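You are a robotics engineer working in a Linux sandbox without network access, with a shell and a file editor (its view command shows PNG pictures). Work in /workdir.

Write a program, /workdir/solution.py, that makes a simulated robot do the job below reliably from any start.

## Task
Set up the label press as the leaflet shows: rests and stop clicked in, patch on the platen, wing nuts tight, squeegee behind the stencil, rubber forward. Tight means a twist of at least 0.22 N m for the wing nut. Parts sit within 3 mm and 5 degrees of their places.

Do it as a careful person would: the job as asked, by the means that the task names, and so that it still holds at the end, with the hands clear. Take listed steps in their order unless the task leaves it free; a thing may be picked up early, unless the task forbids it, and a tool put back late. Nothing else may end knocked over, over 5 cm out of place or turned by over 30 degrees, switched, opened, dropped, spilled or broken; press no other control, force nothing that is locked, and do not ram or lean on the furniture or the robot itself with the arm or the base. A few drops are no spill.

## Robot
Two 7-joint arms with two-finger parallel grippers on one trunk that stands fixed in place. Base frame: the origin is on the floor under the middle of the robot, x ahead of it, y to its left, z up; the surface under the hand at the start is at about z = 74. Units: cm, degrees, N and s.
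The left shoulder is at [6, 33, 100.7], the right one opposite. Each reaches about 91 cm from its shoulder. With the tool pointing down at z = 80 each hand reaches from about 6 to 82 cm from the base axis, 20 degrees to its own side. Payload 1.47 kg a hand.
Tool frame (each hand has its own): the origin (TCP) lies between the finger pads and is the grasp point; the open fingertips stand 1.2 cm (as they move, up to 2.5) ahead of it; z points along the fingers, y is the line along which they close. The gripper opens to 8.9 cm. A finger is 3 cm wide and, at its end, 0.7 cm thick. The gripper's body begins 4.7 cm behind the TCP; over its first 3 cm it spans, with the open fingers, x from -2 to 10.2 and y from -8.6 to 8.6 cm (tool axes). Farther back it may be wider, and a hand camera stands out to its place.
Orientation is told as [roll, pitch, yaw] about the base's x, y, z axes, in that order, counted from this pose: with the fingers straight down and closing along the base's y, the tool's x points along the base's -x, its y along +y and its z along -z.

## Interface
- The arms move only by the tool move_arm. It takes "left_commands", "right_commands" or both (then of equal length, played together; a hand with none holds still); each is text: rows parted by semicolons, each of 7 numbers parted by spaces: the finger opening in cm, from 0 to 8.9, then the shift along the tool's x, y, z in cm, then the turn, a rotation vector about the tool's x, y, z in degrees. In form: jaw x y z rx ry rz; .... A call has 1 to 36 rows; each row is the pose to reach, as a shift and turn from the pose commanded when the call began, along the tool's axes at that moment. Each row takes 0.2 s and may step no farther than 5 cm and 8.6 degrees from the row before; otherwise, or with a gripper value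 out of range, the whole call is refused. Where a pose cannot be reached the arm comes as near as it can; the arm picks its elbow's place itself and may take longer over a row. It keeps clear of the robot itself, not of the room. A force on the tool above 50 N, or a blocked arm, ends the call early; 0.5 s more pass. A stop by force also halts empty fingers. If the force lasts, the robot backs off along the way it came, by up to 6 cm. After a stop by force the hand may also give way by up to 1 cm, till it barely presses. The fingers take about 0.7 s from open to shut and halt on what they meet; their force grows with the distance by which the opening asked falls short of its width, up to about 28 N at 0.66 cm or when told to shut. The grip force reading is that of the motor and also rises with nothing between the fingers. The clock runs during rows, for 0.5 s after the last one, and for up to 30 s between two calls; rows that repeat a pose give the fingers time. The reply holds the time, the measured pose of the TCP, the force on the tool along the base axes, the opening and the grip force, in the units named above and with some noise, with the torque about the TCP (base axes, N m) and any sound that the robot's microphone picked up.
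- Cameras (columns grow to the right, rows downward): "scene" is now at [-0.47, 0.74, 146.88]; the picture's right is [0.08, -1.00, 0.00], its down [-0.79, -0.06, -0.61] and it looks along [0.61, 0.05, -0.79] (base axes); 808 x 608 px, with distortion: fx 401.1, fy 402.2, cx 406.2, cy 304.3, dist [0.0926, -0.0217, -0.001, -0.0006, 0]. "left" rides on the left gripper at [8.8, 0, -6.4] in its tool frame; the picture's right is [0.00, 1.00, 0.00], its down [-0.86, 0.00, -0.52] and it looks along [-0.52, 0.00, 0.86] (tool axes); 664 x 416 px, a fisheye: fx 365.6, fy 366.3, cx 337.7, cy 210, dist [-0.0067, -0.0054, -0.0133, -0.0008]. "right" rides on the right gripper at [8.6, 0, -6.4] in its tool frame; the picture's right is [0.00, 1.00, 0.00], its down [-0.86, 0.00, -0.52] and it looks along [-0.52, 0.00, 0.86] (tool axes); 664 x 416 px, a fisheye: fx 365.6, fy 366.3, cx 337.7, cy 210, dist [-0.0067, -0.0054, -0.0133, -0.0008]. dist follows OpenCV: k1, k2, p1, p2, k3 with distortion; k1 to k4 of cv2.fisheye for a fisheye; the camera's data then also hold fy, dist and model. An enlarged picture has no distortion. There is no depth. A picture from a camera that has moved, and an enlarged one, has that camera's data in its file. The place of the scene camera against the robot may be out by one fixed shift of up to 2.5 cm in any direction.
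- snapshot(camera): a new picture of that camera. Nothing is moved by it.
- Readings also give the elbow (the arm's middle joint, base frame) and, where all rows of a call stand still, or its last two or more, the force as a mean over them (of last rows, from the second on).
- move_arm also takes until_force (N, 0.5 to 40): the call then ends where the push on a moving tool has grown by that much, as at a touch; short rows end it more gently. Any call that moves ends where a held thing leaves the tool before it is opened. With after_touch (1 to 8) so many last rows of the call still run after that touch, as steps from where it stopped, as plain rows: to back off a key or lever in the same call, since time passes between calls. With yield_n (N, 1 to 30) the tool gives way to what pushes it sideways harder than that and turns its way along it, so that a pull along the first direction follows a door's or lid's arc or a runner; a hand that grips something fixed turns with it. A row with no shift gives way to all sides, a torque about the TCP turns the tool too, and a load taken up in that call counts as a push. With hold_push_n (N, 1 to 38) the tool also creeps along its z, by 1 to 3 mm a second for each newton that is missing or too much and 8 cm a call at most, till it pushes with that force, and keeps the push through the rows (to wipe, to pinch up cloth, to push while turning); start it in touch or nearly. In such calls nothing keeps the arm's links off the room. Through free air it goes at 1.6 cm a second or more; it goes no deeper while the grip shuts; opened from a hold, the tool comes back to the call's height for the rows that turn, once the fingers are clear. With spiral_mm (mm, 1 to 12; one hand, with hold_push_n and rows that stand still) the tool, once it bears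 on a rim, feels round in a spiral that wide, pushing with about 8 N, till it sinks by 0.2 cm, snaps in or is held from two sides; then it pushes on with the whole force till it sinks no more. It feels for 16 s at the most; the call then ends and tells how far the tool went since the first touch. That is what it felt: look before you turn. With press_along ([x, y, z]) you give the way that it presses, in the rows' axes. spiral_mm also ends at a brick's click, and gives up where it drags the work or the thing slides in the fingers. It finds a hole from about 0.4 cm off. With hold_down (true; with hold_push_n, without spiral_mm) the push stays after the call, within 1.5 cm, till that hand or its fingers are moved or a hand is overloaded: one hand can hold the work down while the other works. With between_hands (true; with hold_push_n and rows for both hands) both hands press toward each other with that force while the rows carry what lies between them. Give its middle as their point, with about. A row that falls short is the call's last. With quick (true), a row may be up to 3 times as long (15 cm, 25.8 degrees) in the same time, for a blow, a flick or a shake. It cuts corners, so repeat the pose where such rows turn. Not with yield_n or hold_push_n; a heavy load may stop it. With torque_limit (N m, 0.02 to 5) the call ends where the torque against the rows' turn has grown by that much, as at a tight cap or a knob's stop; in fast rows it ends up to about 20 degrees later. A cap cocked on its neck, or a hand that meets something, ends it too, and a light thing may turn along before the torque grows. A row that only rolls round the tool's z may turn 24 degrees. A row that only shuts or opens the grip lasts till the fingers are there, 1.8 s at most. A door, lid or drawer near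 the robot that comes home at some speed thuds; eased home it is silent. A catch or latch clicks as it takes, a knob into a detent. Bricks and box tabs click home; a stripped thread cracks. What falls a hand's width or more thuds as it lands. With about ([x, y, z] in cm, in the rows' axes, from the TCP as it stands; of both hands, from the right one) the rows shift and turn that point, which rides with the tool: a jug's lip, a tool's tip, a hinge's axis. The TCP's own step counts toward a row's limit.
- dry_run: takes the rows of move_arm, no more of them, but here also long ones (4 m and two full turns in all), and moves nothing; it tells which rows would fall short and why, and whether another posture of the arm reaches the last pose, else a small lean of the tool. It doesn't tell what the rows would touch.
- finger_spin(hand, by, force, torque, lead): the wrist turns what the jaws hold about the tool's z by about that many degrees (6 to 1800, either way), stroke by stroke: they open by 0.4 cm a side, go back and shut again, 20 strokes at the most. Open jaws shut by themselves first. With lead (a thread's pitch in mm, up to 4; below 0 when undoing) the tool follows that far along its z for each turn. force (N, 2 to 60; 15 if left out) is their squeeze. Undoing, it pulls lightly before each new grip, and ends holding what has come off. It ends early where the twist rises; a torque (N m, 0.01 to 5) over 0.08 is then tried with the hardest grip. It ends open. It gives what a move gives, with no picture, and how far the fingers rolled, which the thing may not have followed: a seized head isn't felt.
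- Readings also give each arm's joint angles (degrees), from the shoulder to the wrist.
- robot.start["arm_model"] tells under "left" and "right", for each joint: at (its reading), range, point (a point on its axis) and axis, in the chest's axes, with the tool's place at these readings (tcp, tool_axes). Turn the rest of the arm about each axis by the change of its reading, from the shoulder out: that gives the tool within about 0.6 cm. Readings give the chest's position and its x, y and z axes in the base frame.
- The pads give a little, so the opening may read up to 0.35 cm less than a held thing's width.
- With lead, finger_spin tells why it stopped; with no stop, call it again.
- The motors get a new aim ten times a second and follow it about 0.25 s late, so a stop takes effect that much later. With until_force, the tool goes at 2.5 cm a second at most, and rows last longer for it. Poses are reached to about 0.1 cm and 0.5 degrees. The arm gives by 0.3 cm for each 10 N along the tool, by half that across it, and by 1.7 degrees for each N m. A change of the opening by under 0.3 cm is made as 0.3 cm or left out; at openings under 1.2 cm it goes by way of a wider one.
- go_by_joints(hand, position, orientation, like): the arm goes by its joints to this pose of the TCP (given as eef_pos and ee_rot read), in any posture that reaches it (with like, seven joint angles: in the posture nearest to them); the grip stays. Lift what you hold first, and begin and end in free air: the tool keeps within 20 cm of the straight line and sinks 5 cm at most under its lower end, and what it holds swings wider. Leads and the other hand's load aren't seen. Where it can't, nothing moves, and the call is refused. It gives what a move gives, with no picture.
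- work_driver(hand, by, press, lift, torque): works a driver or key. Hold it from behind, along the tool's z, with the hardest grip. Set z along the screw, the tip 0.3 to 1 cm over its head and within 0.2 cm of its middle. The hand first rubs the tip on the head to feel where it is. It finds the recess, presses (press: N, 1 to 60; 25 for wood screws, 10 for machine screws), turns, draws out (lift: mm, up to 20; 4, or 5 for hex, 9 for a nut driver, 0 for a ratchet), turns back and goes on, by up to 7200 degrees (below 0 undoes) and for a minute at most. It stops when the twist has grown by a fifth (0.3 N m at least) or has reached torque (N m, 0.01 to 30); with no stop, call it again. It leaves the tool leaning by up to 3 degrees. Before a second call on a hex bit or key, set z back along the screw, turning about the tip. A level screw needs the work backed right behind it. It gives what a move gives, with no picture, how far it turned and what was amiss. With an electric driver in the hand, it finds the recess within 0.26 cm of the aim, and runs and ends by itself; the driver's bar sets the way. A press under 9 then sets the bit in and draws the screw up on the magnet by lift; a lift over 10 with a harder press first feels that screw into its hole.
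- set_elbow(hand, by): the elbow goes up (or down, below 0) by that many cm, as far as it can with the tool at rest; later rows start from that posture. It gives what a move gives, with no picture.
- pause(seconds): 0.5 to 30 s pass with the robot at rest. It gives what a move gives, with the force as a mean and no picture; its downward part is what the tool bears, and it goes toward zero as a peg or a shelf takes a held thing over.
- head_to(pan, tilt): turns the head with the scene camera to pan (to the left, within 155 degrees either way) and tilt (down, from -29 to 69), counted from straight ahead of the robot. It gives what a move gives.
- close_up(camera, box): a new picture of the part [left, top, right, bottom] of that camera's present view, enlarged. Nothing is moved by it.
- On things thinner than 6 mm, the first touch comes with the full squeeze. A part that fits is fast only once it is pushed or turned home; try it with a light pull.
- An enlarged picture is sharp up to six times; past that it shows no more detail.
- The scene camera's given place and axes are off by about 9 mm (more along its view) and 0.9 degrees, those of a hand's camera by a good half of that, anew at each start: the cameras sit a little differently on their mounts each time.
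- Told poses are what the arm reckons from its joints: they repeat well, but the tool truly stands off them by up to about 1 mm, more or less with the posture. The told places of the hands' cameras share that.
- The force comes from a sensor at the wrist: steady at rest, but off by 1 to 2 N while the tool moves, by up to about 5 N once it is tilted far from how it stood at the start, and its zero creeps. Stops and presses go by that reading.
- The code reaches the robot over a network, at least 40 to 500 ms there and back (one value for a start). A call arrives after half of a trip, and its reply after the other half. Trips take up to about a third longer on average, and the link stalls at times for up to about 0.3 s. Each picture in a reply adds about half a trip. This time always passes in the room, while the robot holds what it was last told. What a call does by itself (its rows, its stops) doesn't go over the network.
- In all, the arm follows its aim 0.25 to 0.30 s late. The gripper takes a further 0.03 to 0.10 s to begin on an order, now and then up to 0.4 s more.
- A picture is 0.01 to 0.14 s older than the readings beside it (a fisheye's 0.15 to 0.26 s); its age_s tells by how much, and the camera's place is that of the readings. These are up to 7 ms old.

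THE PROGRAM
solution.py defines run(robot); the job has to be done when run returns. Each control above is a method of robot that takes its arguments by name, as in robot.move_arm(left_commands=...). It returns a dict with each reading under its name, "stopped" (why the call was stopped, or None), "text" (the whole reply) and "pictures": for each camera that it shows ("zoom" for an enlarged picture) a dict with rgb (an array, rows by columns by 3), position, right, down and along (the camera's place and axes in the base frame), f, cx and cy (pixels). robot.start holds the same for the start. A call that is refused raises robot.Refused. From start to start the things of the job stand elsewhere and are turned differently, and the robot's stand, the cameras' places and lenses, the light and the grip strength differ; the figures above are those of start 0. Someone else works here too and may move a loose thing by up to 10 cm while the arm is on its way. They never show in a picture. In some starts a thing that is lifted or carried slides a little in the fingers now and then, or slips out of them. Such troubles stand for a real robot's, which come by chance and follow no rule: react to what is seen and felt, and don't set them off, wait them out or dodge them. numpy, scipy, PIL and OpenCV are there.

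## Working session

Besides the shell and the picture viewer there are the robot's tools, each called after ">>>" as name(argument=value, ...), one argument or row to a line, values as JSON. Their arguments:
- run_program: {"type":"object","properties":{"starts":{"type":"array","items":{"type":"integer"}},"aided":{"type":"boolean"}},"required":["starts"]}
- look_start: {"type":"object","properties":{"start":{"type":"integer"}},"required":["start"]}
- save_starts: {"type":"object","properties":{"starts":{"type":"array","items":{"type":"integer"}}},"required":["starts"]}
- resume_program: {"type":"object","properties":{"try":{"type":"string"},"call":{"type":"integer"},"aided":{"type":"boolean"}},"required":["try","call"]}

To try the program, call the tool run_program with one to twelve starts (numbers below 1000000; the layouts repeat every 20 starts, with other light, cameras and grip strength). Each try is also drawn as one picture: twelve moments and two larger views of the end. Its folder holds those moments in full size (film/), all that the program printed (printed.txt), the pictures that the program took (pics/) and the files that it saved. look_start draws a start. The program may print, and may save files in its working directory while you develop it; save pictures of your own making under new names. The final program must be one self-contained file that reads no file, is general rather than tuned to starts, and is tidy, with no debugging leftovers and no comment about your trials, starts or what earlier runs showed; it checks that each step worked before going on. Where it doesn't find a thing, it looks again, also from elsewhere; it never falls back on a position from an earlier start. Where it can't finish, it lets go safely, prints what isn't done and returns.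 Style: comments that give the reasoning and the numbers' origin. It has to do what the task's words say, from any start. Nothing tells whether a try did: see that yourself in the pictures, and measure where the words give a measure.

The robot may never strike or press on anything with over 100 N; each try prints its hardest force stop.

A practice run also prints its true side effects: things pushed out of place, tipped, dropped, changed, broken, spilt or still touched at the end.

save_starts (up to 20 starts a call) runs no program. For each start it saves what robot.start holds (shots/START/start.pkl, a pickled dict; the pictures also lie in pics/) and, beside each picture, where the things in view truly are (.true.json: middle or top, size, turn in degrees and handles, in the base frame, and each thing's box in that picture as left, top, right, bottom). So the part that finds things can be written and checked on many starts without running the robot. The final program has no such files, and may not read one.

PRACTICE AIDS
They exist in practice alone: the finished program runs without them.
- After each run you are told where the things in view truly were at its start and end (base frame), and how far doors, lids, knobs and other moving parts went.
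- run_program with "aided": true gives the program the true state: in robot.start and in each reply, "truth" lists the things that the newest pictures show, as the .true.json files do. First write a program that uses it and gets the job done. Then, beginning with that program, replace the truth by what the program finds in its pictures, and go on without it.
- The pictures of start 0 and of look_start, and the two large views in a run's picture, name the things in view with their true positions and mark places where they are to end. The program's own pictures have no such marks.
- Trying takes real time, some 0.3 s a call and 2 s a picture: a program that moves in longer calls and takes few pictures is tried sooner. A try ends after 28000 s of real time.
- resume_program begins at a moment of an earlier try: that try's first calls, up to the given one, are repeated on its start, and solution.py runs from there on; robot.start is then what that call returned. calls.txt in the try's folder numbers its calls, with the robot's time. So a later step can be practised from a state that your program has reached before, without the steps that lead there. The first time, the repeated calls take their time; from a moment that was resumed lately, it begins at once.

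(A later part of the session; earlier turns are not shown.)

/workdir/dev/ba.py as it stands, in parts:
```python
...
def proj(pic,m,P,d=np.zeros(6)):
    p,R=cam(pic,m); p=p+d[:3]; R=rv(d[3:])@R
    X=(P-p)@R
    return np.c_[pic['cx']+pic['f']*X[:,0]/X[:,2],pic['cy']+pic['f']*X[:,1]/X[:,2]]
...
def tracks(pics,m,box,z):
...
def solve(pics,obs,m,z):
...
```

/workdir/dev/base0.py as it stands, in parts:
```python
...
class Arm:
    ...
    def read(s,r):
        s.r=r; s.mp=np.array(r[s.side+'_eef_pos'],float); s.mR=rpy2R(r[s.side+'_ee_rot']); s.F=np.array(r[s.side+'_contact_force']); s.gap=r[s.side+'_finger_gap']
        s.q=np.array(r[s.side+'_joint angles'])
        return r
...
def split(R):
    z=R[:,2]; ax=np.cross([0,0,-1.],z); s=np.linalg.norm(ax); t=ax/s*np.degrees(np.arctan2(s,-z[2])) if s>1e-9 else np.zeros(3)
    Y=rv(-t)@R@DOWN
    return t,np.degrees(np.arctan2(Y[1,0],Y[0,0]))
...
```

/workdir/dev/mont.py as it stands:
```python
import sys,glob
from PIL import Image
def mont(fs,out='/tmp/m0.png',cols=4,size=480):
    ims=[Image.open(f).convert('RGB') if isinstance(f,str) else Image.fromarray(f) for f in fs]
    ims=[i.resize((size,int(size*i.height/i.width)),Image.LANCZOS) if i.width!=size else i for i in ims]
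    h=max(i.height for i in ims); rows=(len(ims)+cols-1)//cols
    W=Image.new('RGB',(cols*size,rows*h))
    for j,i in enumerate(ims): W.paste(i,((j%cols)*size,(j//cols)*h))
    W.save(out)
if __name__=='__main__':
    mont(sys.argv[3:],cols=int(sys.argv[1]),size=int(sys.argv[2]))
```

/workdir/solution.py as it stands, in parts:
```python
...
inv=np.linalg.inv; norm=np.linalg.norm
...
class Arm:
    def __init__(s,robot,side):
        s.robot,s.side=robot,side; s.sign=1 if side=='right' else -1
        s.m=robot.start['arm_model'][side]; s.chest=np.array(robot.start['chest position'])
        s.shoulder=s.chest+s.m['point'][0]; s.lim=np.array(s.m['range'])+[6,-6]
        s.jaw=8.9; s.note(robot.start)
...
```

```bash
cd /workdir/src; cat > a_geometry.py <<'E'
import itertools

import cv2
import numpy as np
from numpy.linalg import inv, norm
from scipy.spatial import ConvexHull
from scipy.spatial.transform import Rotation

# ---------------------------------------------------------------------------------------------
# Poses (4 x 4 matrices; cm and degrees) and shapes made of convex solids
# ---------------------------------------------------------------------------------------------


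def shift(x=0.0, y=0.0, z=0.0):
    pose = np.eye(4)
    pose[:3, 3] = x, y, z
    return pose


def turn(x=0.0, y=0.0, z=0.0):
    """The pose of a rotation vector."""
    pose = np.eye(4)
    pose[:3, :3] = cv2.Rodrigues(np.radians([x, y, z]))[0]
    return pose


def turn_of(pose):
    return Rotation.from_matrix(pose[:3, :3]).as_rotvec(degrees=True)


def carry(pose, points):
    return np.asarray(points, float) @ pose[:3, :3].T + pose[:3, 3]


def nudge(six):
    """The pose of a shift (first three numbers) and a rotation vector (last three)."""
    return shift(*six[:3]) @ turn(*six[3:6])


def wrap(angle, period=360):
    return (angle + period / 2) % period - period / 2


def unit(vectors):
    return vectors / (norm(vectors, axis=-1, keepdims=True) + 1e-12)


def box(xs, ys, zs):
    """The corners of a box; a single number stands for the span from minus it to plus it."""
    spans = [span if np.ndim(span) else (-span, span) for span in (xs, ys, zs)]
    return np.array(list(itertools.product(*spans)), float)


def circle(radius, z, x=0.0, y=0.0, count=28):
    angles = np.arange(count) * 2 * np.pi / count
    return np.c_[x + radius * np.cos(angles), y + radius * np.sin(angles), np.full(count, z)]


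def rod(radius, low, high, x=0.0, y=0.0):
    return np.vstack([circle(radius, low, x, y), circle(radius, high, x, y)])


def slab(outline, ys):
    """An outline in x and z, given a thickness along y."""
    return np.array([(x, y, z) for x, z in outline for y in ys], float)


class Shape:
    """Convex solids, plus marks: closed outlines (holes, paint) on faces that look up.

    It keeps each solid's face planes, for sight lines and clearances, and points sampled
    along all edges with their direction and the normals of the two faces that meet there.
    """

    def __init__(self, solids, marks=(), step=0.25):
        self.solids, self.planes, rows = list(solids), [], []
        for index, solid in enumerate(self.solids):
            hull = ConvexHull(solid)
            self.planes.append(np.unique(hull.equations.round(4), axis=0))
            for face, neighbours in enumerate(hull.neighbors):
                for other in neighbours[neighbours > face]:
                    one, two = hull.equations[[face, other], :3]
                    if one @ two < 0.9999:
                        ends = solid[np.intersect1d(hull.simplices[face], hull.simplices[other])]
                        rows += self._samples(*ends, one, two, one @ two < 0.8, index, step)
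        for mark in marks:
            for ends in zip(mark, np.roll(mark, 1, axis=0)):
                rows += self._samples(*ends, (0, 0, 1), (0, 0, 1), True, -1, step)
        table = np.array(rows)
        self.points, self.along = table[:, 0:3], table[:, 3:6]
        self.normals = table[:, 6:9], table[:, 9:12]
        self.sharp, self.owner = table[:, 12] > 0, table[:, 13].astype(int)
        self.corners = np.vstack(self.solids)
        self.middle = (self.corners.min(0) + self.corners.max(0)) / 2
        self.radius = norm(self.corners - self.middle, axis=1).max()

    @staticmethod
    def _samples(start, end, one, two, sharp, owner, step):
        count = max(1, round(norm(end - start) / step))
        return [(*start + (end - start) * (k + 0.5) / count, *unit(end - start), *one, *two,
                 sharp, owner) for k in range(count)]

    def hides(self, eye, points, swell):
        """Which sight lines from the eye to the points pass through a solid, grown by swell."""
        hidden = np.zeros(len(points), bool)
        for planes in self.planes:
            height = planes[:, :3] @ eye + planes[:, 3] - swell
            rate = (points - eye) @ planes[:, :3].T + 1e-9
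            enter = np.where(rate < 0, -height / rate, 0).max(1)
            leave = np.where(rate > 0, -height / rate, 1).min(1)
            hidden |= np.maximum(enter, 0) < np.minimum(leave, 1)
        return hidden

    def distance(self, points):
        """A lower bound on how far the nearest of the points lies outside the shape."""
        return min((points @ planes[:, :3].T + planes[:, 3]).max(1).min() for planes in self.planes)
E
cat > /workdir/dev/met.py <<'E'
# metrology helpers
import sys,pickle; sys.path.insert(0,'/workdir/dev')
from ba import *
from mont import mont
L=pickle.load(open('/workdir/runs/009_start17/log.pkl','rb'))[:-1]
import os
M={}
for side in ('right','left'):
    f=f'/tmp/m9_{side}.npy'
    if not os.path.exists(f):
        pics=[l['pic'] for l in L if l['side']==side and l['tag']=='press']
        x=np.r_[np.zeros(6),75.8]
        for it in range(3):
            obs=tracks(pics,x[:6],(41.5,59,-12.5,12.5),x[6]); x,e,P,K=solve(pics,obs,x[:6],x[6])
        print(side,x,len(obs)); print(np.array(e).T.round(2)); np.save(f,x)
    M[side]=np.load(f)
def plane(l,T,us,vs,res,grid=1.0,gamma=.7):
    U,V=np.meshgrid(np.arange(*us,res),np.arange(*vs,res)[::-1]); P=np.c_[U.ravel(),V.ravel(),0*U.ravel()]@T[:3,:3].T+T[:3,3]
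    uv=proj(l['pic'],M[l['side']][:6],P).reshape(*U.shape,2).astype('f')
    im=cv2.remap(l['pic']['rgb'],uv[...,0],uv[...,1],cv2.INTER_CUBIC); im=(255*(im/255.)**gamma).astype('uint8'); o=im.copy()
    for u in np.arange(np.ceil(us[0]/grid)*grid,us[1],grid):
        j=int(round((u-us[0])/res)); o[:,min(j,o.shape[1]-1)]=(0,255,255); cv2.putText(im,'%g'%round(u,2),(j+2,12),0,.4,(0,0,255),1); cv2.putText(o,'%g'%round(u,2),(j+2,12),0,.4,(0,0,255),1)
    for v in np.arange(np.ceil(vs[0]/grid)*grid,vs[1],grid):
        i=o.shape[0]-1-int(round((v-vs[0])/res)); o[max(i,0)]=(0,255,255); cv2.putText(im,'%g'%round(v,2),(2,i-2),0,.4,(0,0,255),1); cv2.putText(o,'%g'%round(v,2),(2,i-2),0,.4,(0,0,255),1)
    return (im*.5+o*.5).astype('uint8')
E
cd ../dev; python3 - <<'E'
exec(open('../src/a_geometry.py').read())
from met import *
ims=[plane(L[63],shift(54.1,-21.4,74.9+.2)@turn(z=-80),(-2.5,2.5),(-2.5,2.5),.008,.5),
 plane(L[59],shift(48.9,-19.7,75.2)@turn(z=-95),(-2.5,2.5),(-2.5,2.5),.008,.5),
 plane(L[49],shift(60.3,-19.8,74.9)@turn(z=10),(-2.5,2.5),(-2.5,2.5),.008,.5),
 plane(L[42],shift(35.5,-10.1,74.8),(-2.5,2.5),(-2.5,2.5),.008,.5),
 plane(L[46],shift(37.3,-23.5,75.6)@turn(z=107),(-6,6),(-6,6),.0192,1),
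 plane(L[16],shift(44.6,27.4,76)@turn(z=-68),(-8,8),(-8,8),.0256,1),
 plane(L[23],shift(36.2,7.8,75)@turn(z=-84),(-8.5,8.5),(-8.5,8.5),.0272,1),
 plane(L[17],shift(70.3,29.8,75.8)@turn(z=-70),(-11,11),(-11,11),.0352,1),
 plane(L[34],shift(48.2,-36.9,76.1)@turn(z=-75),(-6,6),(-6,6),.0192,1)]
mont(ims,cols=3,size=625)
E
```

```text
right [ 0.03  -0.023 -0.169  0.265  0.059  0.327 75.857] 446
[[-0.1   0.11 -0.08  0.11 -0.11 -0.03  0.05]
 [-0.06  0.    0.    0.04  0.03 -0.03 -0.02]
 [ 0.11  0.11  0.13  0.13  0.07  0.09  0.21]
 [ 0.08  0.15  0.16  0.09  0.09  0.16  0.11]
 [81.   75.   71.   80.   74.   32.   33.  ]]
left [-0.252  0.216 -0.124 -0.137 -0.371  1.215 75.772] 465
[[-0.06  0.13 -0.05 -0.   -0.    0.15 -0.17]
 [ 0.06  0.01 -0.1   0.09 -0.03 -0.17  0.06]
 [ 0.06  0.05  0.05  0.07  0.04  0.05  0.05]
 [ 0.05  0.07  0.07  0.09  0.06  0.08  0.07]
 [83.   79.   80.   81.   75.   32.   35.  ]]
```

View /tmp/m0.png

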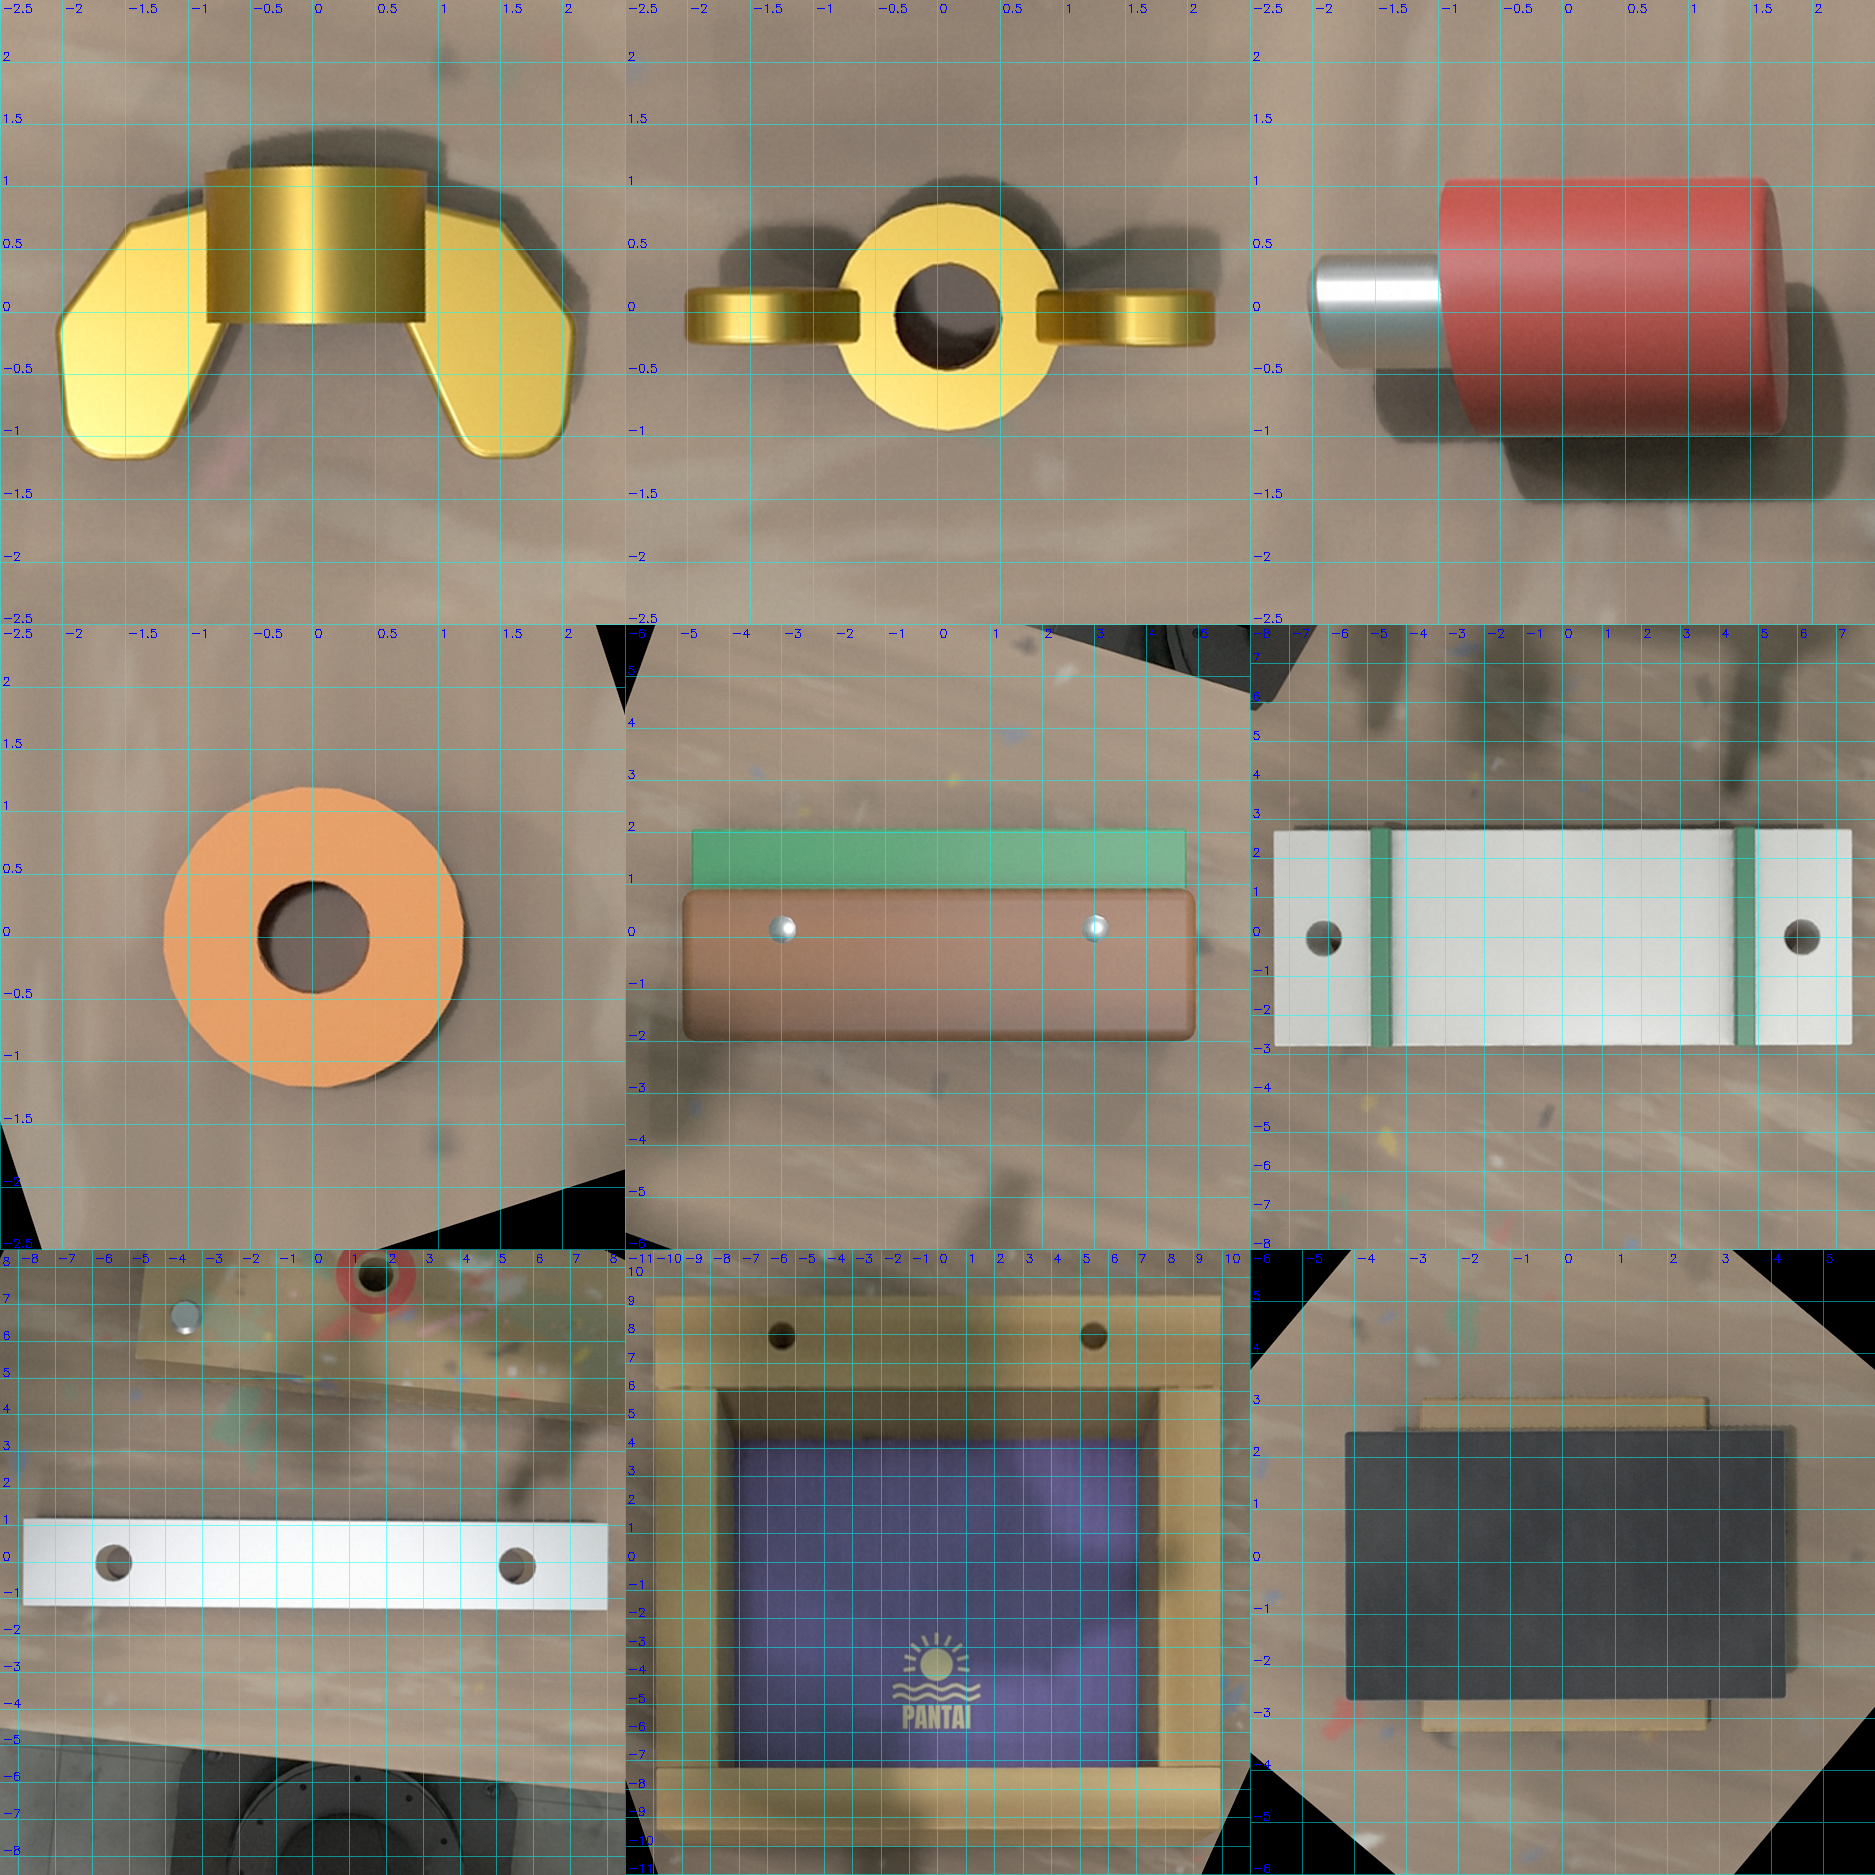

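```bash
cd /workdir/dev; python3 - <<'E'
exec(open('../src/a_geometry.py').read())
from met import *
P=shift(64.6,0,74)
ims=[plane(L[6],P@shift(z=1.8)@turn(z=-90),(-14,14),(-24.5,3.5),.031,1),
 plane(L[29],P@shift(z=2.9)@turn(z=-90),(-14,14),(-10,18),.031,1),
 plane(L[30],P@shift(y=-5.5)@turn(x=90),(-7,8),(0,15),.0166,1),
 plane(L[7],P@shift(y=5.5)@turn(x=90),(-7,8),(0,15),.0166,1),
 ]
mont(ims,cols=2,size=903)
E
```

```text
(no output)
```

View /tmp/m0.png

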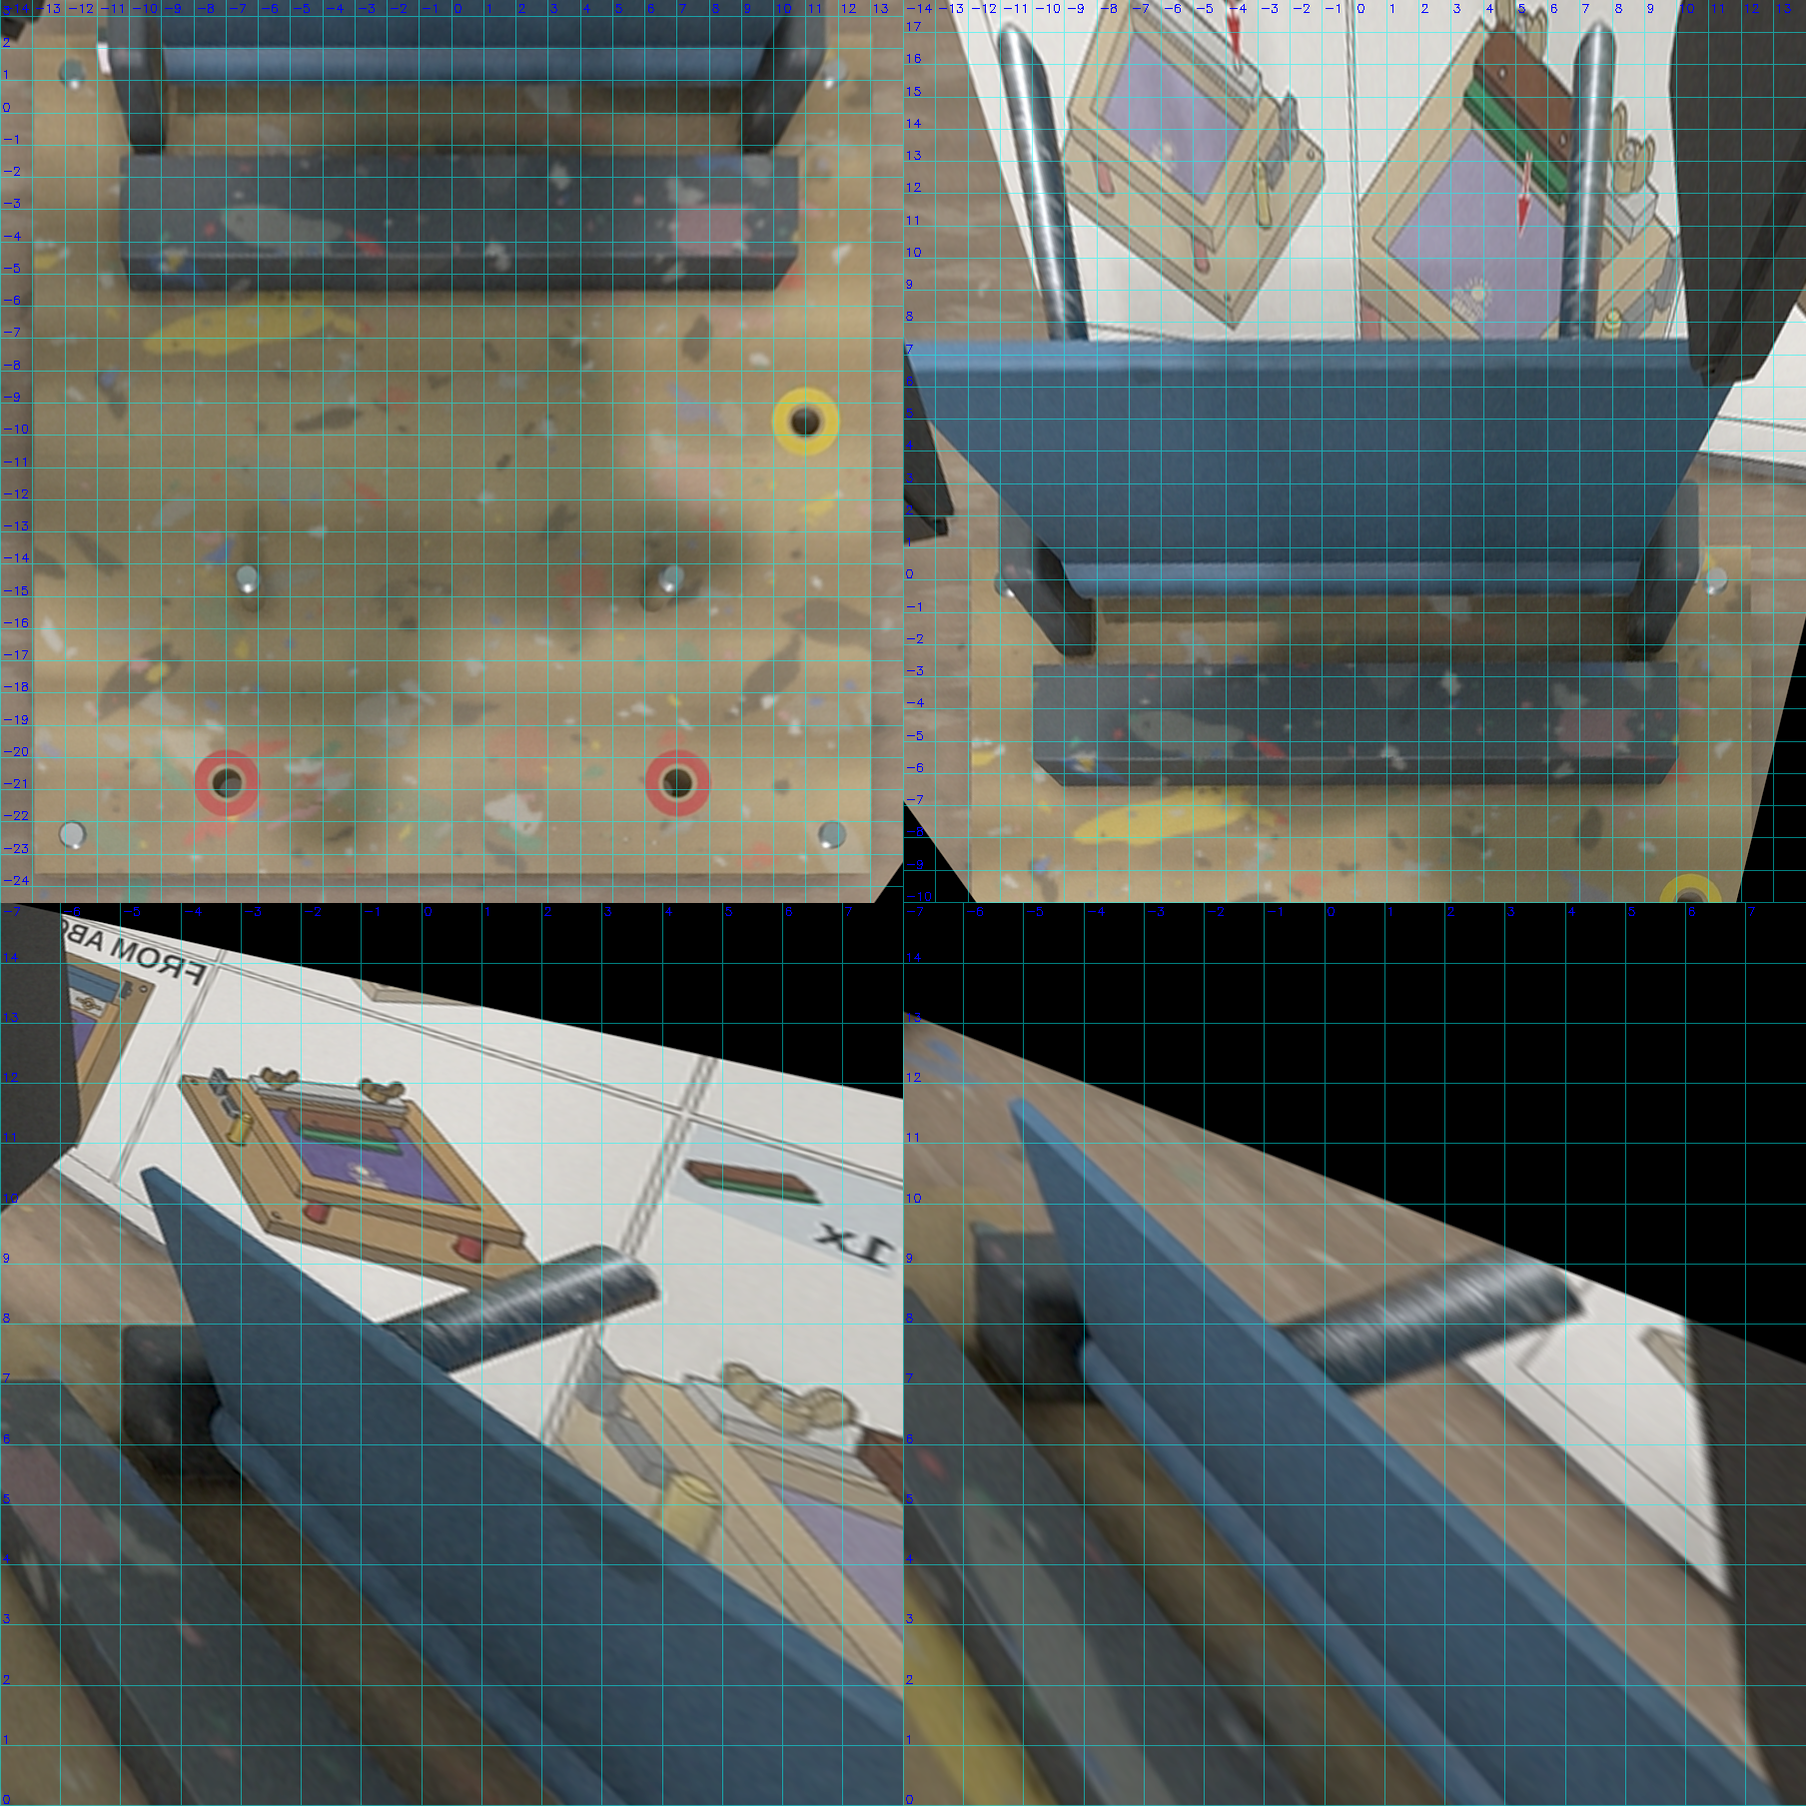

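```bash
cd /workdir
cd src; cat > b_shapes.py <<'E'


# ---------------------------------------------------------------------------------------------
# What things look like. All sizes were measured with the hand cameras, to about 0.3 mm.
# The press's frame lies on the table under the hinge, with x away from the robot.
# ---------------------------------------------------------------------------------------------

BOARD_TOP = 1.8
HINGE_HEIGHT = 3.3
PLATE_TOP = 3.5
STUD_TOP = 8.4
STUDS = [(-4.0, -5.5), (-4.0, 5.5)]
PINS = [(-14.8, -6.2), (-14.8, 6.2)]
RED_SOCKETS = [(-20.8, 7.0), (-20.8, -7.0)]
YELLOW_SOCKET = (-9.6, -11.0)

PRESS = Shape(
    [box((-23.6, 2.4), 13, (0, BOARD_TOP)), box((-5.5, -2.5), 10, (BOARD_TOP, 3.0)),
     box(1.1, (9.1, 10.3), (BOARD_TOP, 4.4)), box(1.1, (-10.3, -9.1), (BOARD_TOP, 4.4))]
    + [rod(0.35, BOARD_TOP, 3.0, *pin) for pin in PINS],
    [circle(radius, BOARD_TOP, *socket) for socket in RED_SOCKETS + [YELLOW_SOCKET]
     for radius in (1.05, 0.44)], step=0.5)
PLATE = Shape([box((-5.4, 0), 9, (3.0, PLATE_TOP))]
              + [rod(0.4, PLATE_TOP, STUD_TOP, *stud) for stud in STUDS], step=0.3)

# The leaflet's frame lies under the middle of its lower edge; it leans back, along x.
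LEAFLET = Shape([slab([(0, 0), (0.3, 0), (19.3, 26.3), (19.1, 26.5)], (-21, 21))], step=1.0)

# The loose parts stand on their z = 0 and have their long side along y, as on the press.
WING = np.array([(0.75, 1.2), (0.85, 0.28), (1.52, 0.42), (2.08, 1.22), (2.03, 2.05),
                 (1.8, 2.3), (1.3, 2.3)])
SHAPES = {
    "rest": Shape([rod(0.9, 1.2, 3.7), rod(0.39, 0, 1.2)], step=0.12),
    "stop": Shape([rod(0.8, 1.2, 5.2), rod(0.39, 0, 1.2)], step=0.15),
    "platen": Shape([box(2.8, 7.5, (0, 2.0)), box(2.8, (4.5, 5.0), (2.0, 2.15)),
                     box(2.8, (-5.0, -4.5), (2.0, 2.15))],
                    [circle(0.46, 2.0, 0, y) for y in (-6.2, 6.2)], step=0.3),
    "patch": Shape([box(2.6, 4.25, (0, 0.5))]),
    "spacer": Shape([rod(1.2, 0, 0.8)], [circle(0.45, 0.8)], step=0.1),
    "screen": Shape([box((-7.2, 6.2), 7.8, (0, 0.05)), box((6.2, 9.4), 10, (0, 1.8)),
                     box((-9.4, -7.2), 10, (0, 1.8)), box((-7.2, 6.2), (7.8, 10), (0, 1.8)),
                     box((-7.2, 6.2), (-10, -7.8), (0, 1.8))],
                    [circle(0.5, 1.8, 8.0, y) for y in (-5.5, 5.5)], step=0.5),
    "bar": Shape([box(1.2, 8, (0, 1.0))], [circle(0.5, 1.0, 0, y) for y in (-5.5, 5.5)], step=0.3),
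    "nut": Shape([rod(0.9, 0, 1.2)]
                 + [carry(turn(z=angle), slab(WING, (-0.22, 0.22))) for angle in (90, -90)],
                 [circle(0.43, 1.2)], step=0.12),
    "squeegee": Shape([box((-2.1, -0.9), 4.9, (0.2, 0.7)), box((-0.9, 2.1), 5, (0, 1.6))]),
    "holder": Shape([box(2, 7.5, (0, 2.0))], step=0.4),
    "patch rest": Shape([box(3.5, 3, (0, 1.6))], step=0.4),
}


def fingertip(gap):
    """How far the fingertips stand ahead of the TCP: they swing on links 5.5 cm long."""
    return np.sqrt(5.5 ** 2 - (gap / 2 - 0.9) ** 2) - 3.0


def finger_solids(gap):
    """The two pads, each with the thicker rib on its back."""
    tip, inner = fingertip(gap), gap / 2
    pad = [(x * side, tip - z) for x, z in ((1.6, 4.2), (1.6, 0.35), (1.25, 0)) for side in (-1, 1)]
    return [solid for side in (-1, 1) for solid in (
        slab(pad, (side * inner, side * (inner + 0.6))),
        box(0.9, (side * inner, side * (inner + 1.4)), (tip - 4.2, tip - 1.0)))]


def hand_solids(gap):
    """Fingers, their links, the gripper's body, the camera, and the wrist behind them."""
    tip, inner = fingertip(gap), gap / 2
    links = [np.vstack([box(1.5, (side * inner, side * (inner + 2.0)), (tip - 5.3, tip - 3.9)),
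                        box(0.8, (side * 3, side * min(inner + 5.2, 8.8)), (-9, tip - 7.0))])
             for side in (-1, 1)]
    body = np.vstack([box(2.3, 5, (-6, -4.7)), box(3.8, 4.6, (-16, -15))])
    camera = np.vstack([box((7.4, 11), 1.5, (-10.5, -6.4)), box((3, 4), 1, (-14, -12))])
    return finger_solids(gap) + links + [body, camera, box((-5.8, -3), 2, (-12.2, -8.4)),
                                         carry(shift(z=-27), rod(4.6, 0, 11))[::4]]
E
cat > c_vision.py <<'E'


# ---------------------------------------------------------------------------------------------
# Seeing: pictures, and fitting shapes to their edges
# ---------------------------------------------------------------------------------------------

@functools.lru_cache(maxsize=None)
def hand_shape(gap, whole=True):
    return Shape(hand_solids(gap), step=0.8) if whole else Shape(finger_solids(gap)[::2], step=0.15)


class View:
    """An enlarged picture of a hand camera (a plain pinhole), with the hand's state."""

    def __init__(self, picture, arm):
        self.arm, self.hand, self.gap = arm, arm.pose.copy(), round(arm.gap, 1)
        self.rgb, self.focal = picture["rgb"], picture["f"]
        self.centre = np.array([picture["cx"], picture["cy"]])
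        self.told = shift(*picture["position"])
        axes = np.c_[picture["right"], picture["down"], picture["along"]]
        self.told[:3, :3] = Rotation.from_matrix(axes).as_matrix()
        # In logarithms, shade changes only the first channel, the brightness; the other two
        # are red against green and green against blue.
        red, green, blue = cv2.split(np.log(cv2.GaussianBlur(np.float32(self.rgb), (0, 0), 1) + 6))
        self.tones = cv2.merge([(red + green + blue) / 3, red - green, green - blue])
        weighted = self.tones * np.float32([1, 2, 2])
        self.slopes = [cv2.Sobel(weighted, -1, *axis, scale=0.125) for axis in ((1, 0), (0, 1))]

    @property
    def camera(self):
        return self.told @ self.arm.mount

    def project(self, local):
        """The pixels of points given in the camera's frame."""
        return self.centre + self.focal * local[..., :2] / np.maximum(local[..., 2:], 0.1)

    def pixels(self, points):
        return self.project(carry(inv(self.camera), points))

    def ground(self, pixels, height):
        """Where the sight lines of these pixels meet the level plane at this height."""
        camera, pixels = self.camera, np.atleast_2d(pixels)
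        rays = np.c_[(pixels - self.centre) / self.focal, np.ones(len(pixels))] @ camera[:3, :3].T
        return camera[:3, 3] + rays * (height - camera[2, 3]) / np.minimum(rays[:, 2:], -1e-3)

    def holds(self, pixels, margin=4):
        return ((pixels > margin) & (pixels < np.array(self.rgb.shape[1::-1]) - margin)).all(-1)

    def clear(self, points, others, swell=0.1):
        """Which points lie in the picture, hidden neither by the hand nor by the other things."""
        clear, eye = self.holds(self.pixels(points)), self.camera[:3, 3]
        for shape, pose in [(hand_shape(self.gap), self.hand), *others]:
            back = inv(pose)
            clear[clear] = ~shape.hides(carry(back, eye), carry(back, points[clear]), swell)
        return clear

    def edges(self, shape, pose, others):
        """The shape's edge samples that show: its outline, and its sharp edges that face us."""
        eye = carry(inv(pose), self.camera[:3, 3])
        sight = unit(eye - shape.points)
        one, two = [(sight * normal).sum(1) > 0 for normal in shape.normals]
        shows = (one != two) | (one & shape.sharp)
        shows[shows] = ~shape.hides(eye, shape.points[shows], -0.02)
        if others is not None:
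            shows[shows] = self.clear(carry(pose, shape.points[shows]), others)
        return shows

    def contrast(self, pixels, normals):
        """How sharply the colour changes along the normals, less its change across them."""
        across, down = [sample(slope, pixels) for slope in self.slopes]
        x, y = normals[..., :1], normals[..., 1:]
        return np.maximum(norm(across * x + down * y, axis=-1)
                          - 0.7 * norm(down * x - across * y, axis=-1), 0)


def sample(image, pixels):
    return cv2.remap(image, np.float32(pixels), None, cv2.INTER_LINEAR)


def edge_normals(view, shape, shows, local):
    """The pixels of the chosen edge samples, and the normals of the edges in the picture."""
    pixels = view.project(carry(local, shape.points[shows]))
    along = unit(view.project(carry(local, shape.points[shows] + 0.01 * shape.along[shows])) - pixels)
    return pixels, along[:, ::-1] * (1, -1)


def align(sights, spread, reach):
    """Finds the unknowns that lay shapes best on the edges in pictures.

    A sight is (view, shape, placing, others): placing(unknowns) gives the shape's pose in the
    camera's frame, others may hide it. The unknowns start at zero, within their spread. Every
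    edge near a sample pulls at it, the nearer the more; the range of that pull shrinks from
    reach (cm) to 0.2 mm. Returns the unknowns and the share of samples that found an edge.
    """
    spread = np.asarray(spread, float)
    unknowns, share = np.zeros(len(spread)), 0.0
    for width in np.geomspace(reach, 0.02, 2 + int(np.log2(reach / 0.02))):
        rows = [edge_rows(*sight, unknowns, spread, width) for sight in sights]
        rows = [row for row in rows if row]
        if not rows:
            break
        slopes, offsets, weights, widths = [np.concatenate(column) for column in zip(*rows)]
        step = np.zeros(len(spread))
        for _ in range(6):
            pull = weights * np.exp(-0.5 * ((offsets - (slopes @ step)[:, None]) / widths) ** 2)
            pull /= pull.sum(1, keepdims=True) + 0.1
            share = pull.sum(1).mean()
            pull /= widths ** 2
            step = np.linalg.solve(slopes.T * pull.sum(1) @ slopes + np.diag(spread ** -2.0),
                                   slopes.T @ (pull * offsets).sum(1) - unknowns / spread ** 2)
        unknowns += step
    return unknowns, share


def edge_rows(view, shape, placing, others, unknowns, spread, width):
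    """For each sample: how the unknowns move it along its normal, and the edges found there."""
    local = placing(unknowns)
    shows = view.edges(shape, view.camera @ local, others)
    if shows.sum() < 5:
        return None
    points = shape.points[shows]
    pixels, normals = edge_normals(view, shape, shows, local)
    slopes = np.stack([((view.project(carry(placing(unknowns + 1e-3 * delta), points)) - pixels)
                        * normals).sum(1) / 1e-3 for delta in np.eye(len(spread))], axis=1)
    widths = np.maximum(width * view.focal / carry(local, points)[:, 2:], 0.8)
    steps = np.linspace(-1, 1, 41) * np.maximum(3 * widths, 6)
    profile = view.contrast(pixels[:, None] + steps[..., None] * normals[:, None], normals[:, None])
    before, here, after = profile[:, :-2], profile[:, 1:-1], profile[:, 2:]
    peaks = (here > before) & (here >= after)
    vertex = 0.5 * (before - after) / np.minimum(before - 2 * here + after, -1e-6)
    offsets = steps[:, 1:-1] + peaks * vertex * (steps[:, 1:2] - steps[:, :1])
    # Wood grain stays under a contrast of about 0.03 a pixel; real edges lie well over it.
    return slopes, offsets, peaks * here ** 2 / (here ** 2 + 0.05 ** 2), widths
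E
sed -i 's/^import itertools/import functools\nimport itertools/' a_geometry.py
cat > ../dev/lab.py <<'E'
import glob,pickle,sys,time,types
for f in sorted(glob.glob('/workdir/src/[a-d]_*.py')): exec(compile(open(f).read(),f,'exec'))
from mont import mont
np.set_printoptions(precision=2,suppress=True,linewidth=200)
def load(run):
    L=pickle.load(open(glob.glob(f'/workdir/runs/{run}/log.pkl')[0],'rb')); TR=list(L[-1].values()); arms={s:types.SimpleNamespace(side=s,mount=np.eye(4)) for s in('left','right')}
    V=[]
    for l in L[:-1]:
        a=arms[l['side']]; a.pose=l['pose']; a.gap=l['gap']; v=View(l['pic'],a); v.tag=l['tag']; V.append(v)
    return V,TR,arms
def draw(v,items,crop=None,im=None,size=None):
    im=(255*(v.rgb/255.)**.7).astype('uint8') if im is None else im; k=2; im=cv2.resize(im,None,fx=k,fy=k); U=[]
    for sh,T,o in items:
        s=v.edges(sh,T,o); u=v.pixels(carry(T,sh.points[s])); U.append(u)
        for p in u: cv2.circle(im,tuple(int(c) for c in (p*k+.5*(k-1))*4),5,(0,255,255),-1,16,2)
    if crop is not None:
        U=np.vstack(U)*k; c=(U.min(0)+U.max(0))/2; h=(U.max(0)-U.min(0)).max()/2+crop; im=cv2.getRectSubPix(im,(int(2*h),int(2*h)),tuple(map(float,c)))
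    return im
def plate_pose(a): return shift(z=HINGE_HEIGHT)@turn(y=a)@shift(z=-HINGE_HEIGHT)
RUNS=['010_start%d'%k for k in (100,101,102,103,104,106,109,110,112,113,114,116)]
E
cd ../dev; cat > t1.py <<'E'
from lab import *
def calib(V,arm,P,fingers=True,reach=.6):
    vs=[v for v in V if v.arm is arm and v.tag=='press']
    for reach in (reach,.1):
        def mk(v): return lambda x: inv(v.camera@nudge(x[:6]))@P@nudge([*x[6:9],0,0,x[9]])
        def mf(v): return lambda x: inv(v.camera@nudge(x[:6]))@v.hand
        S=[(v,PRESS,mk(v),[(PLATE,P@plate_pose(70))]) for v in vs]
        if fingers: S+=[(v,hand_shape(v.gap,False),mf(v),None) for v in vs[:2]]
        x,q=align(S,[.6,.6,.6,.7,.7,.7,1,1,1,2],reach)
        arm.mount=arm.mount@nudge(x[:6]); P=P@nudge([*x[6:9],0,0,x[9]])
    return P,q
if __name__=='__main__':
  for run in ['009_start17']+RUNS:
    V,TR,arms=load(run); piv=[e for e in TR if 'pivot' in e][0]['pivot']
    for s,a in arms.items():
        t=time.time(); P,q=calib(V,a,shift(piv[0],piv[1],74),False)
        print(run,s[0],a.mount[:3,3],turn_of(a.mount),P[:3,3]-(piv[0],piv[1],74),turn_of(P)[2].round(2),round(q,2),round(time.time()-t,1))
E
python3 t1.py
```

```text
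009_start17 l [0. 0. 0.] [0. 0. 0.] [0. 0. 0.] 0.0 0.0 0.1
009_start17 r [0. 0. 0.] [0. 0. 0.] [0. 0. 0.] 0.0 0.0 0.0
010_start100 l [0. 0. 0.] [0. 0. 0.] [0. 0. 0.] 0.0 0.0 0.0
010_start100 r [0. 0. 0.] [0. 0. 0.] [0. 0. 0.] 0.0 0.0 0.0
010_start101 l [0. 0. 0.] [0. 0. 0.] [0. 0. 0.] 0.0 0.0 0.0
010_start101 r [0. 0. 0.] [0. 0. 0.] [0. 0. 0.] 0.0 0.0 0.0
010_start102 l [0. 0. 0.] [0. 0. 0.] [0. 0. 0.] 0.0 0.0 0.0
010_start102 r [0. 0. 0.] [0. 0. 0.] [0. 0. 0.] 0.0 0.0 0.0
010_start103 l [0. 0. 0.] [0. 0. 0.] [0. 0. 0.] 0.0 0.0 0.0
010_start103 r [0. 0. 0.] [0. 0. 0.] [0. 0. 0.] 0.0 0.0 0.0
010_start104 l [0. 0. 0.] [0. 0. 0.] [0. 0. 0.] 0.0 0.0 0.0
010_start104 r [0. 0. 0.] [0. 0. 0.] [0. 0. 0.] 0.0 0.0 0.0
010_start106 l [0. 0. 0.] [0. 0. 0.] [0. 0. 0.] 0.0 0.0 0.0
010_start106 r [0. 0. 0.] [0. 0. 0.] [0. 0. 0.] 0.0 0.0 0.0
010_start109 l [0. 0. 0.] [0. 0. 0.] [0. 0. 0.] 0.0 0.0 0.0
010_start109 r [0. 0. 0.] [0. 0. 0.] [0. 0. 0.] 0.0 0.0 0.0
010_start110 l [0. 0. 0.] [0. 0. 0.] [0. 0. 0.] 0.0 0.0 0.0
010_start110 r [0. 0. 0.] [0. 0. 0.] [0. 0. 0.] 0.0 0.0 0.0
010_start112 l [0. 0. 0.] [0. 0. 0.] [0. 0. 0.] 0.0 0.0 0.0
010_start112 r [0. 0. 0.] [0. 0. 0.] [0. 0. 0.] 0.0 0.0 0.0
010_start113 l [0. 0. 0.] [0. 0. 0.] [0. 0. 0.] 0.0 0.0 0.0
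010_start113 r [0. 0. 0.] [0. 0. 0.] [0. 0. 0.] 0.0 0.0 0.0
010_start114 l [0. 0. 0.] [0. 0. 0.] [0. 0. 0.] 0.0 0.0 0.0
010_start114 r [0. 0. 0.] [0. 0. 0.] [0. 0. 0.] 0.0 0.0 0.0
010_start116 l [0. 0. 0.] [0. 0. 0.] [0. 0. 0.] 0.0 0.0 0.0
010_start116 r [0. 0. 0.] [0. 0. 0.] [0. 0. 0.] 0.0 0.0 0.0
```

```bash
cd /workdir/src; python3 - <<'E'
s=open('c_vision.py').read()
s=s.replace('''def hand_shape(gap, whole=True):
    return Shape(hand_solids(gap), step=0.8) if whole else Shape(finger_solids(gap)[::2], step=0.15)
''','''def hand_shape(gap, which="all"):
    """The whole hand, what its own camera sees of it, or the pads alone."""
    solids = hand_solids(gap)
    return Shape({"all": solids, "seen": solids[:7], "pads": solids[:4:2]}[which],
                 step=0.15 if which == "pads" else 0.8)
''').replace("[(hand_shape(self.gap), self.hand)","[(hand_shape(self.gap, \"seen\"), self.hand)")
open('c_vision.py','w').write(s)
E
cd ../dev; sed -i 's/hand_shape(v.gap,False)/hand_shape(v.gap,"pads")/' t1.py; python3 t1.py
```

```text
009_start17 l [-0.17 -0.34  1.18] [-0.19  0.27 -0.07] [-0.01 -0.04 -0.01] -0.01 0.7 0.9
009_start17 r [0.28 0.11 0.22] [ 0.15 -0.07 -0.13] [-0.08 -0.05  0.03] 0.1 0.69 0.9
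010_start100 l [-0.16  0.31  0.29] [0.03 0.11 0.35] [-0.04  0.    0.2 ] 0.09 0.72 0.5
010_start100 r [0.04 0.5  0.16] [-0.29  0.24 -0.3 ] [ 0.06 -0.    0.09] -0.04 0.74 0.5
010_start101 l [ 0.44 -0.09 -0.35] [ 0.23 -0.2   0.48] [0.01 0.04 0.21] 0.24 0.75 0.5
010_start101 r [ 0.06  0.4  -0.61] [-0.43  0.31  0.23] [-0.02 -0.08  0.17] 0.06 0.7 0.5
010_start102 l [0.34 0.28 1.16] [-0.12  0.64 -0.3 ] [-0.11  0.04  0.11] 0.32 0.73 0.5
010_start102 r [-0.11  0.59  0.47] [-0.24  0.13  0.47] [-0.05 -0.16  0.07] -0.43 0.73 0.5
010_start103 l [-0.55  0.26 -0.69] [-0.4   0.13 -0.22] [-0.08  0.02  0.17] 0.31 0.69 0.5
010_start103 r [-0.31  0.29 -1.01] [-0.16 -0.05 -0.07] [-0.    0.14  0.11] 0.48 0.74 0.5
010_start104 l [ 0.3  -0.31  0.52] [-0.07  0.19  0.36] [-0.07  0.05  0.2 ] 0.29 0.7 0.5
010_start104 r [ 0.14  0.16 -0.36] [-0.   -0.11  0.5 ] [-0.05 -0.17  0.09] -0.06 0.72 0.5
010_start106 l [-0.3   0.44  0.29] [-0.18  0.55  0.24] [-0.07  0.09  0.22] 0.46 0.74 0.5
010_start106 r [-0.01 -0.19 -0.3 ] [0.38 0.02 0.12] [ 0.01 -0.01  0.14] -0.21 0.74 0.5
010_start109 l [-0.32 -0.44  0.4 ] [-0.39  0.11  0.02] [-0.02 -0.06  0.22] -0.18 0.73 0.5
010_start109 r [-0.02  0.44 -0.25] [-0.23  0.25 -0.12] [-0.02 -0.12  0.16] -0.29 0.72 0.5
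010_start110 l [-0.44  0.28 -0.69] [-0.3   0.05 -0.79] [-0.14  0.13  0.22] 0.67 0.73 0.5
010_start110 r [0.21 0.2  0.27] [-0.23  0.16  0.33] [-0.07 -0.01  0.09] -0.21 0.74 0.5
010_start112 l [-0.43  0.22  0.24] [ 0.21  0.   -0.06] [-0.06  0.02  0.21] 0.16 0.72 0.5
010_start112 r [ 0.34  0.2  -0.11] [0.01 0.65 0.35] [-0.13  0.22  0.22] 0.14 0.69 0.6
010_start113 l [-0.29 -0.51 -0.12] [0.23 0.28 0.31] [-0.06  0.    0.16] -0.11 0.72 0.6
010_start113 r [ 0.34  0.06 -0.59] [ 0.12  0.2  -0.15] [-0.08 -0.11  0.1 ] 0.08 0.73 0.5
010_start114 l [-0.68 -0.26 -0.35] [-0.15  0.41 -0.  ] [-0.09  0.16  0.16] 0.55 0.72 0.6
010_start114 r [ 0.21 -0.11 -0.31] [-0.18 -0.46  0.7 ] [-0.23 -0.12 -0.03] -0.18 0.7 0.5
010_start116 l [ 0.06 -0.12 -0.11] [-0.43  0.21 -0.5 ] [-0.06  0.17  0.19] 0.6 0.73 0.4
010_start116 r [ 0.07  0.21 -0.07] [-0.68 -0.28 -0.05] [-0.02 -0.    0.12] 0.08 0.71 0.5
```

```bash
cd /workdir/dev; cat > t2.py <<'E'
from t1 import *
V,TR,arms=load('009_start17'); piv=[e for e in TR if 'pivot' in e][0]['pivot']
ims=[]
for s,a in arms.items():
    P,q=calib(V,a,shift(piv[0],piv[1],74),False)
    v=[v for v in V if v.arm is a and v.tag=='survey'][1]
    v.rgb=(255*(v.rgb/255.)**.7).astype('uint8')
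    if s=='left': ims.append(draw(v,[(hand_shape(v.gap,'pads'),v.hand,None)])[700:,:700])
    else: ims.append(draw(v,[(hand_shape(v.gap,'seen'),v.hand,None)])[700:,628:])
    v=[v for v in V if v.arm is a and v.tag=='press'][1]
    ims.append(draw(v,[(PRESS,P,[(PLATE,P@plate_pose(70))]),(PLATE,P@plate_pose(70),[])]))
mont([ims[0],ims[2],ims[1],ims[3]],cols=2,size=900)
E
python3 t2.py
```

```text
(no output)
```

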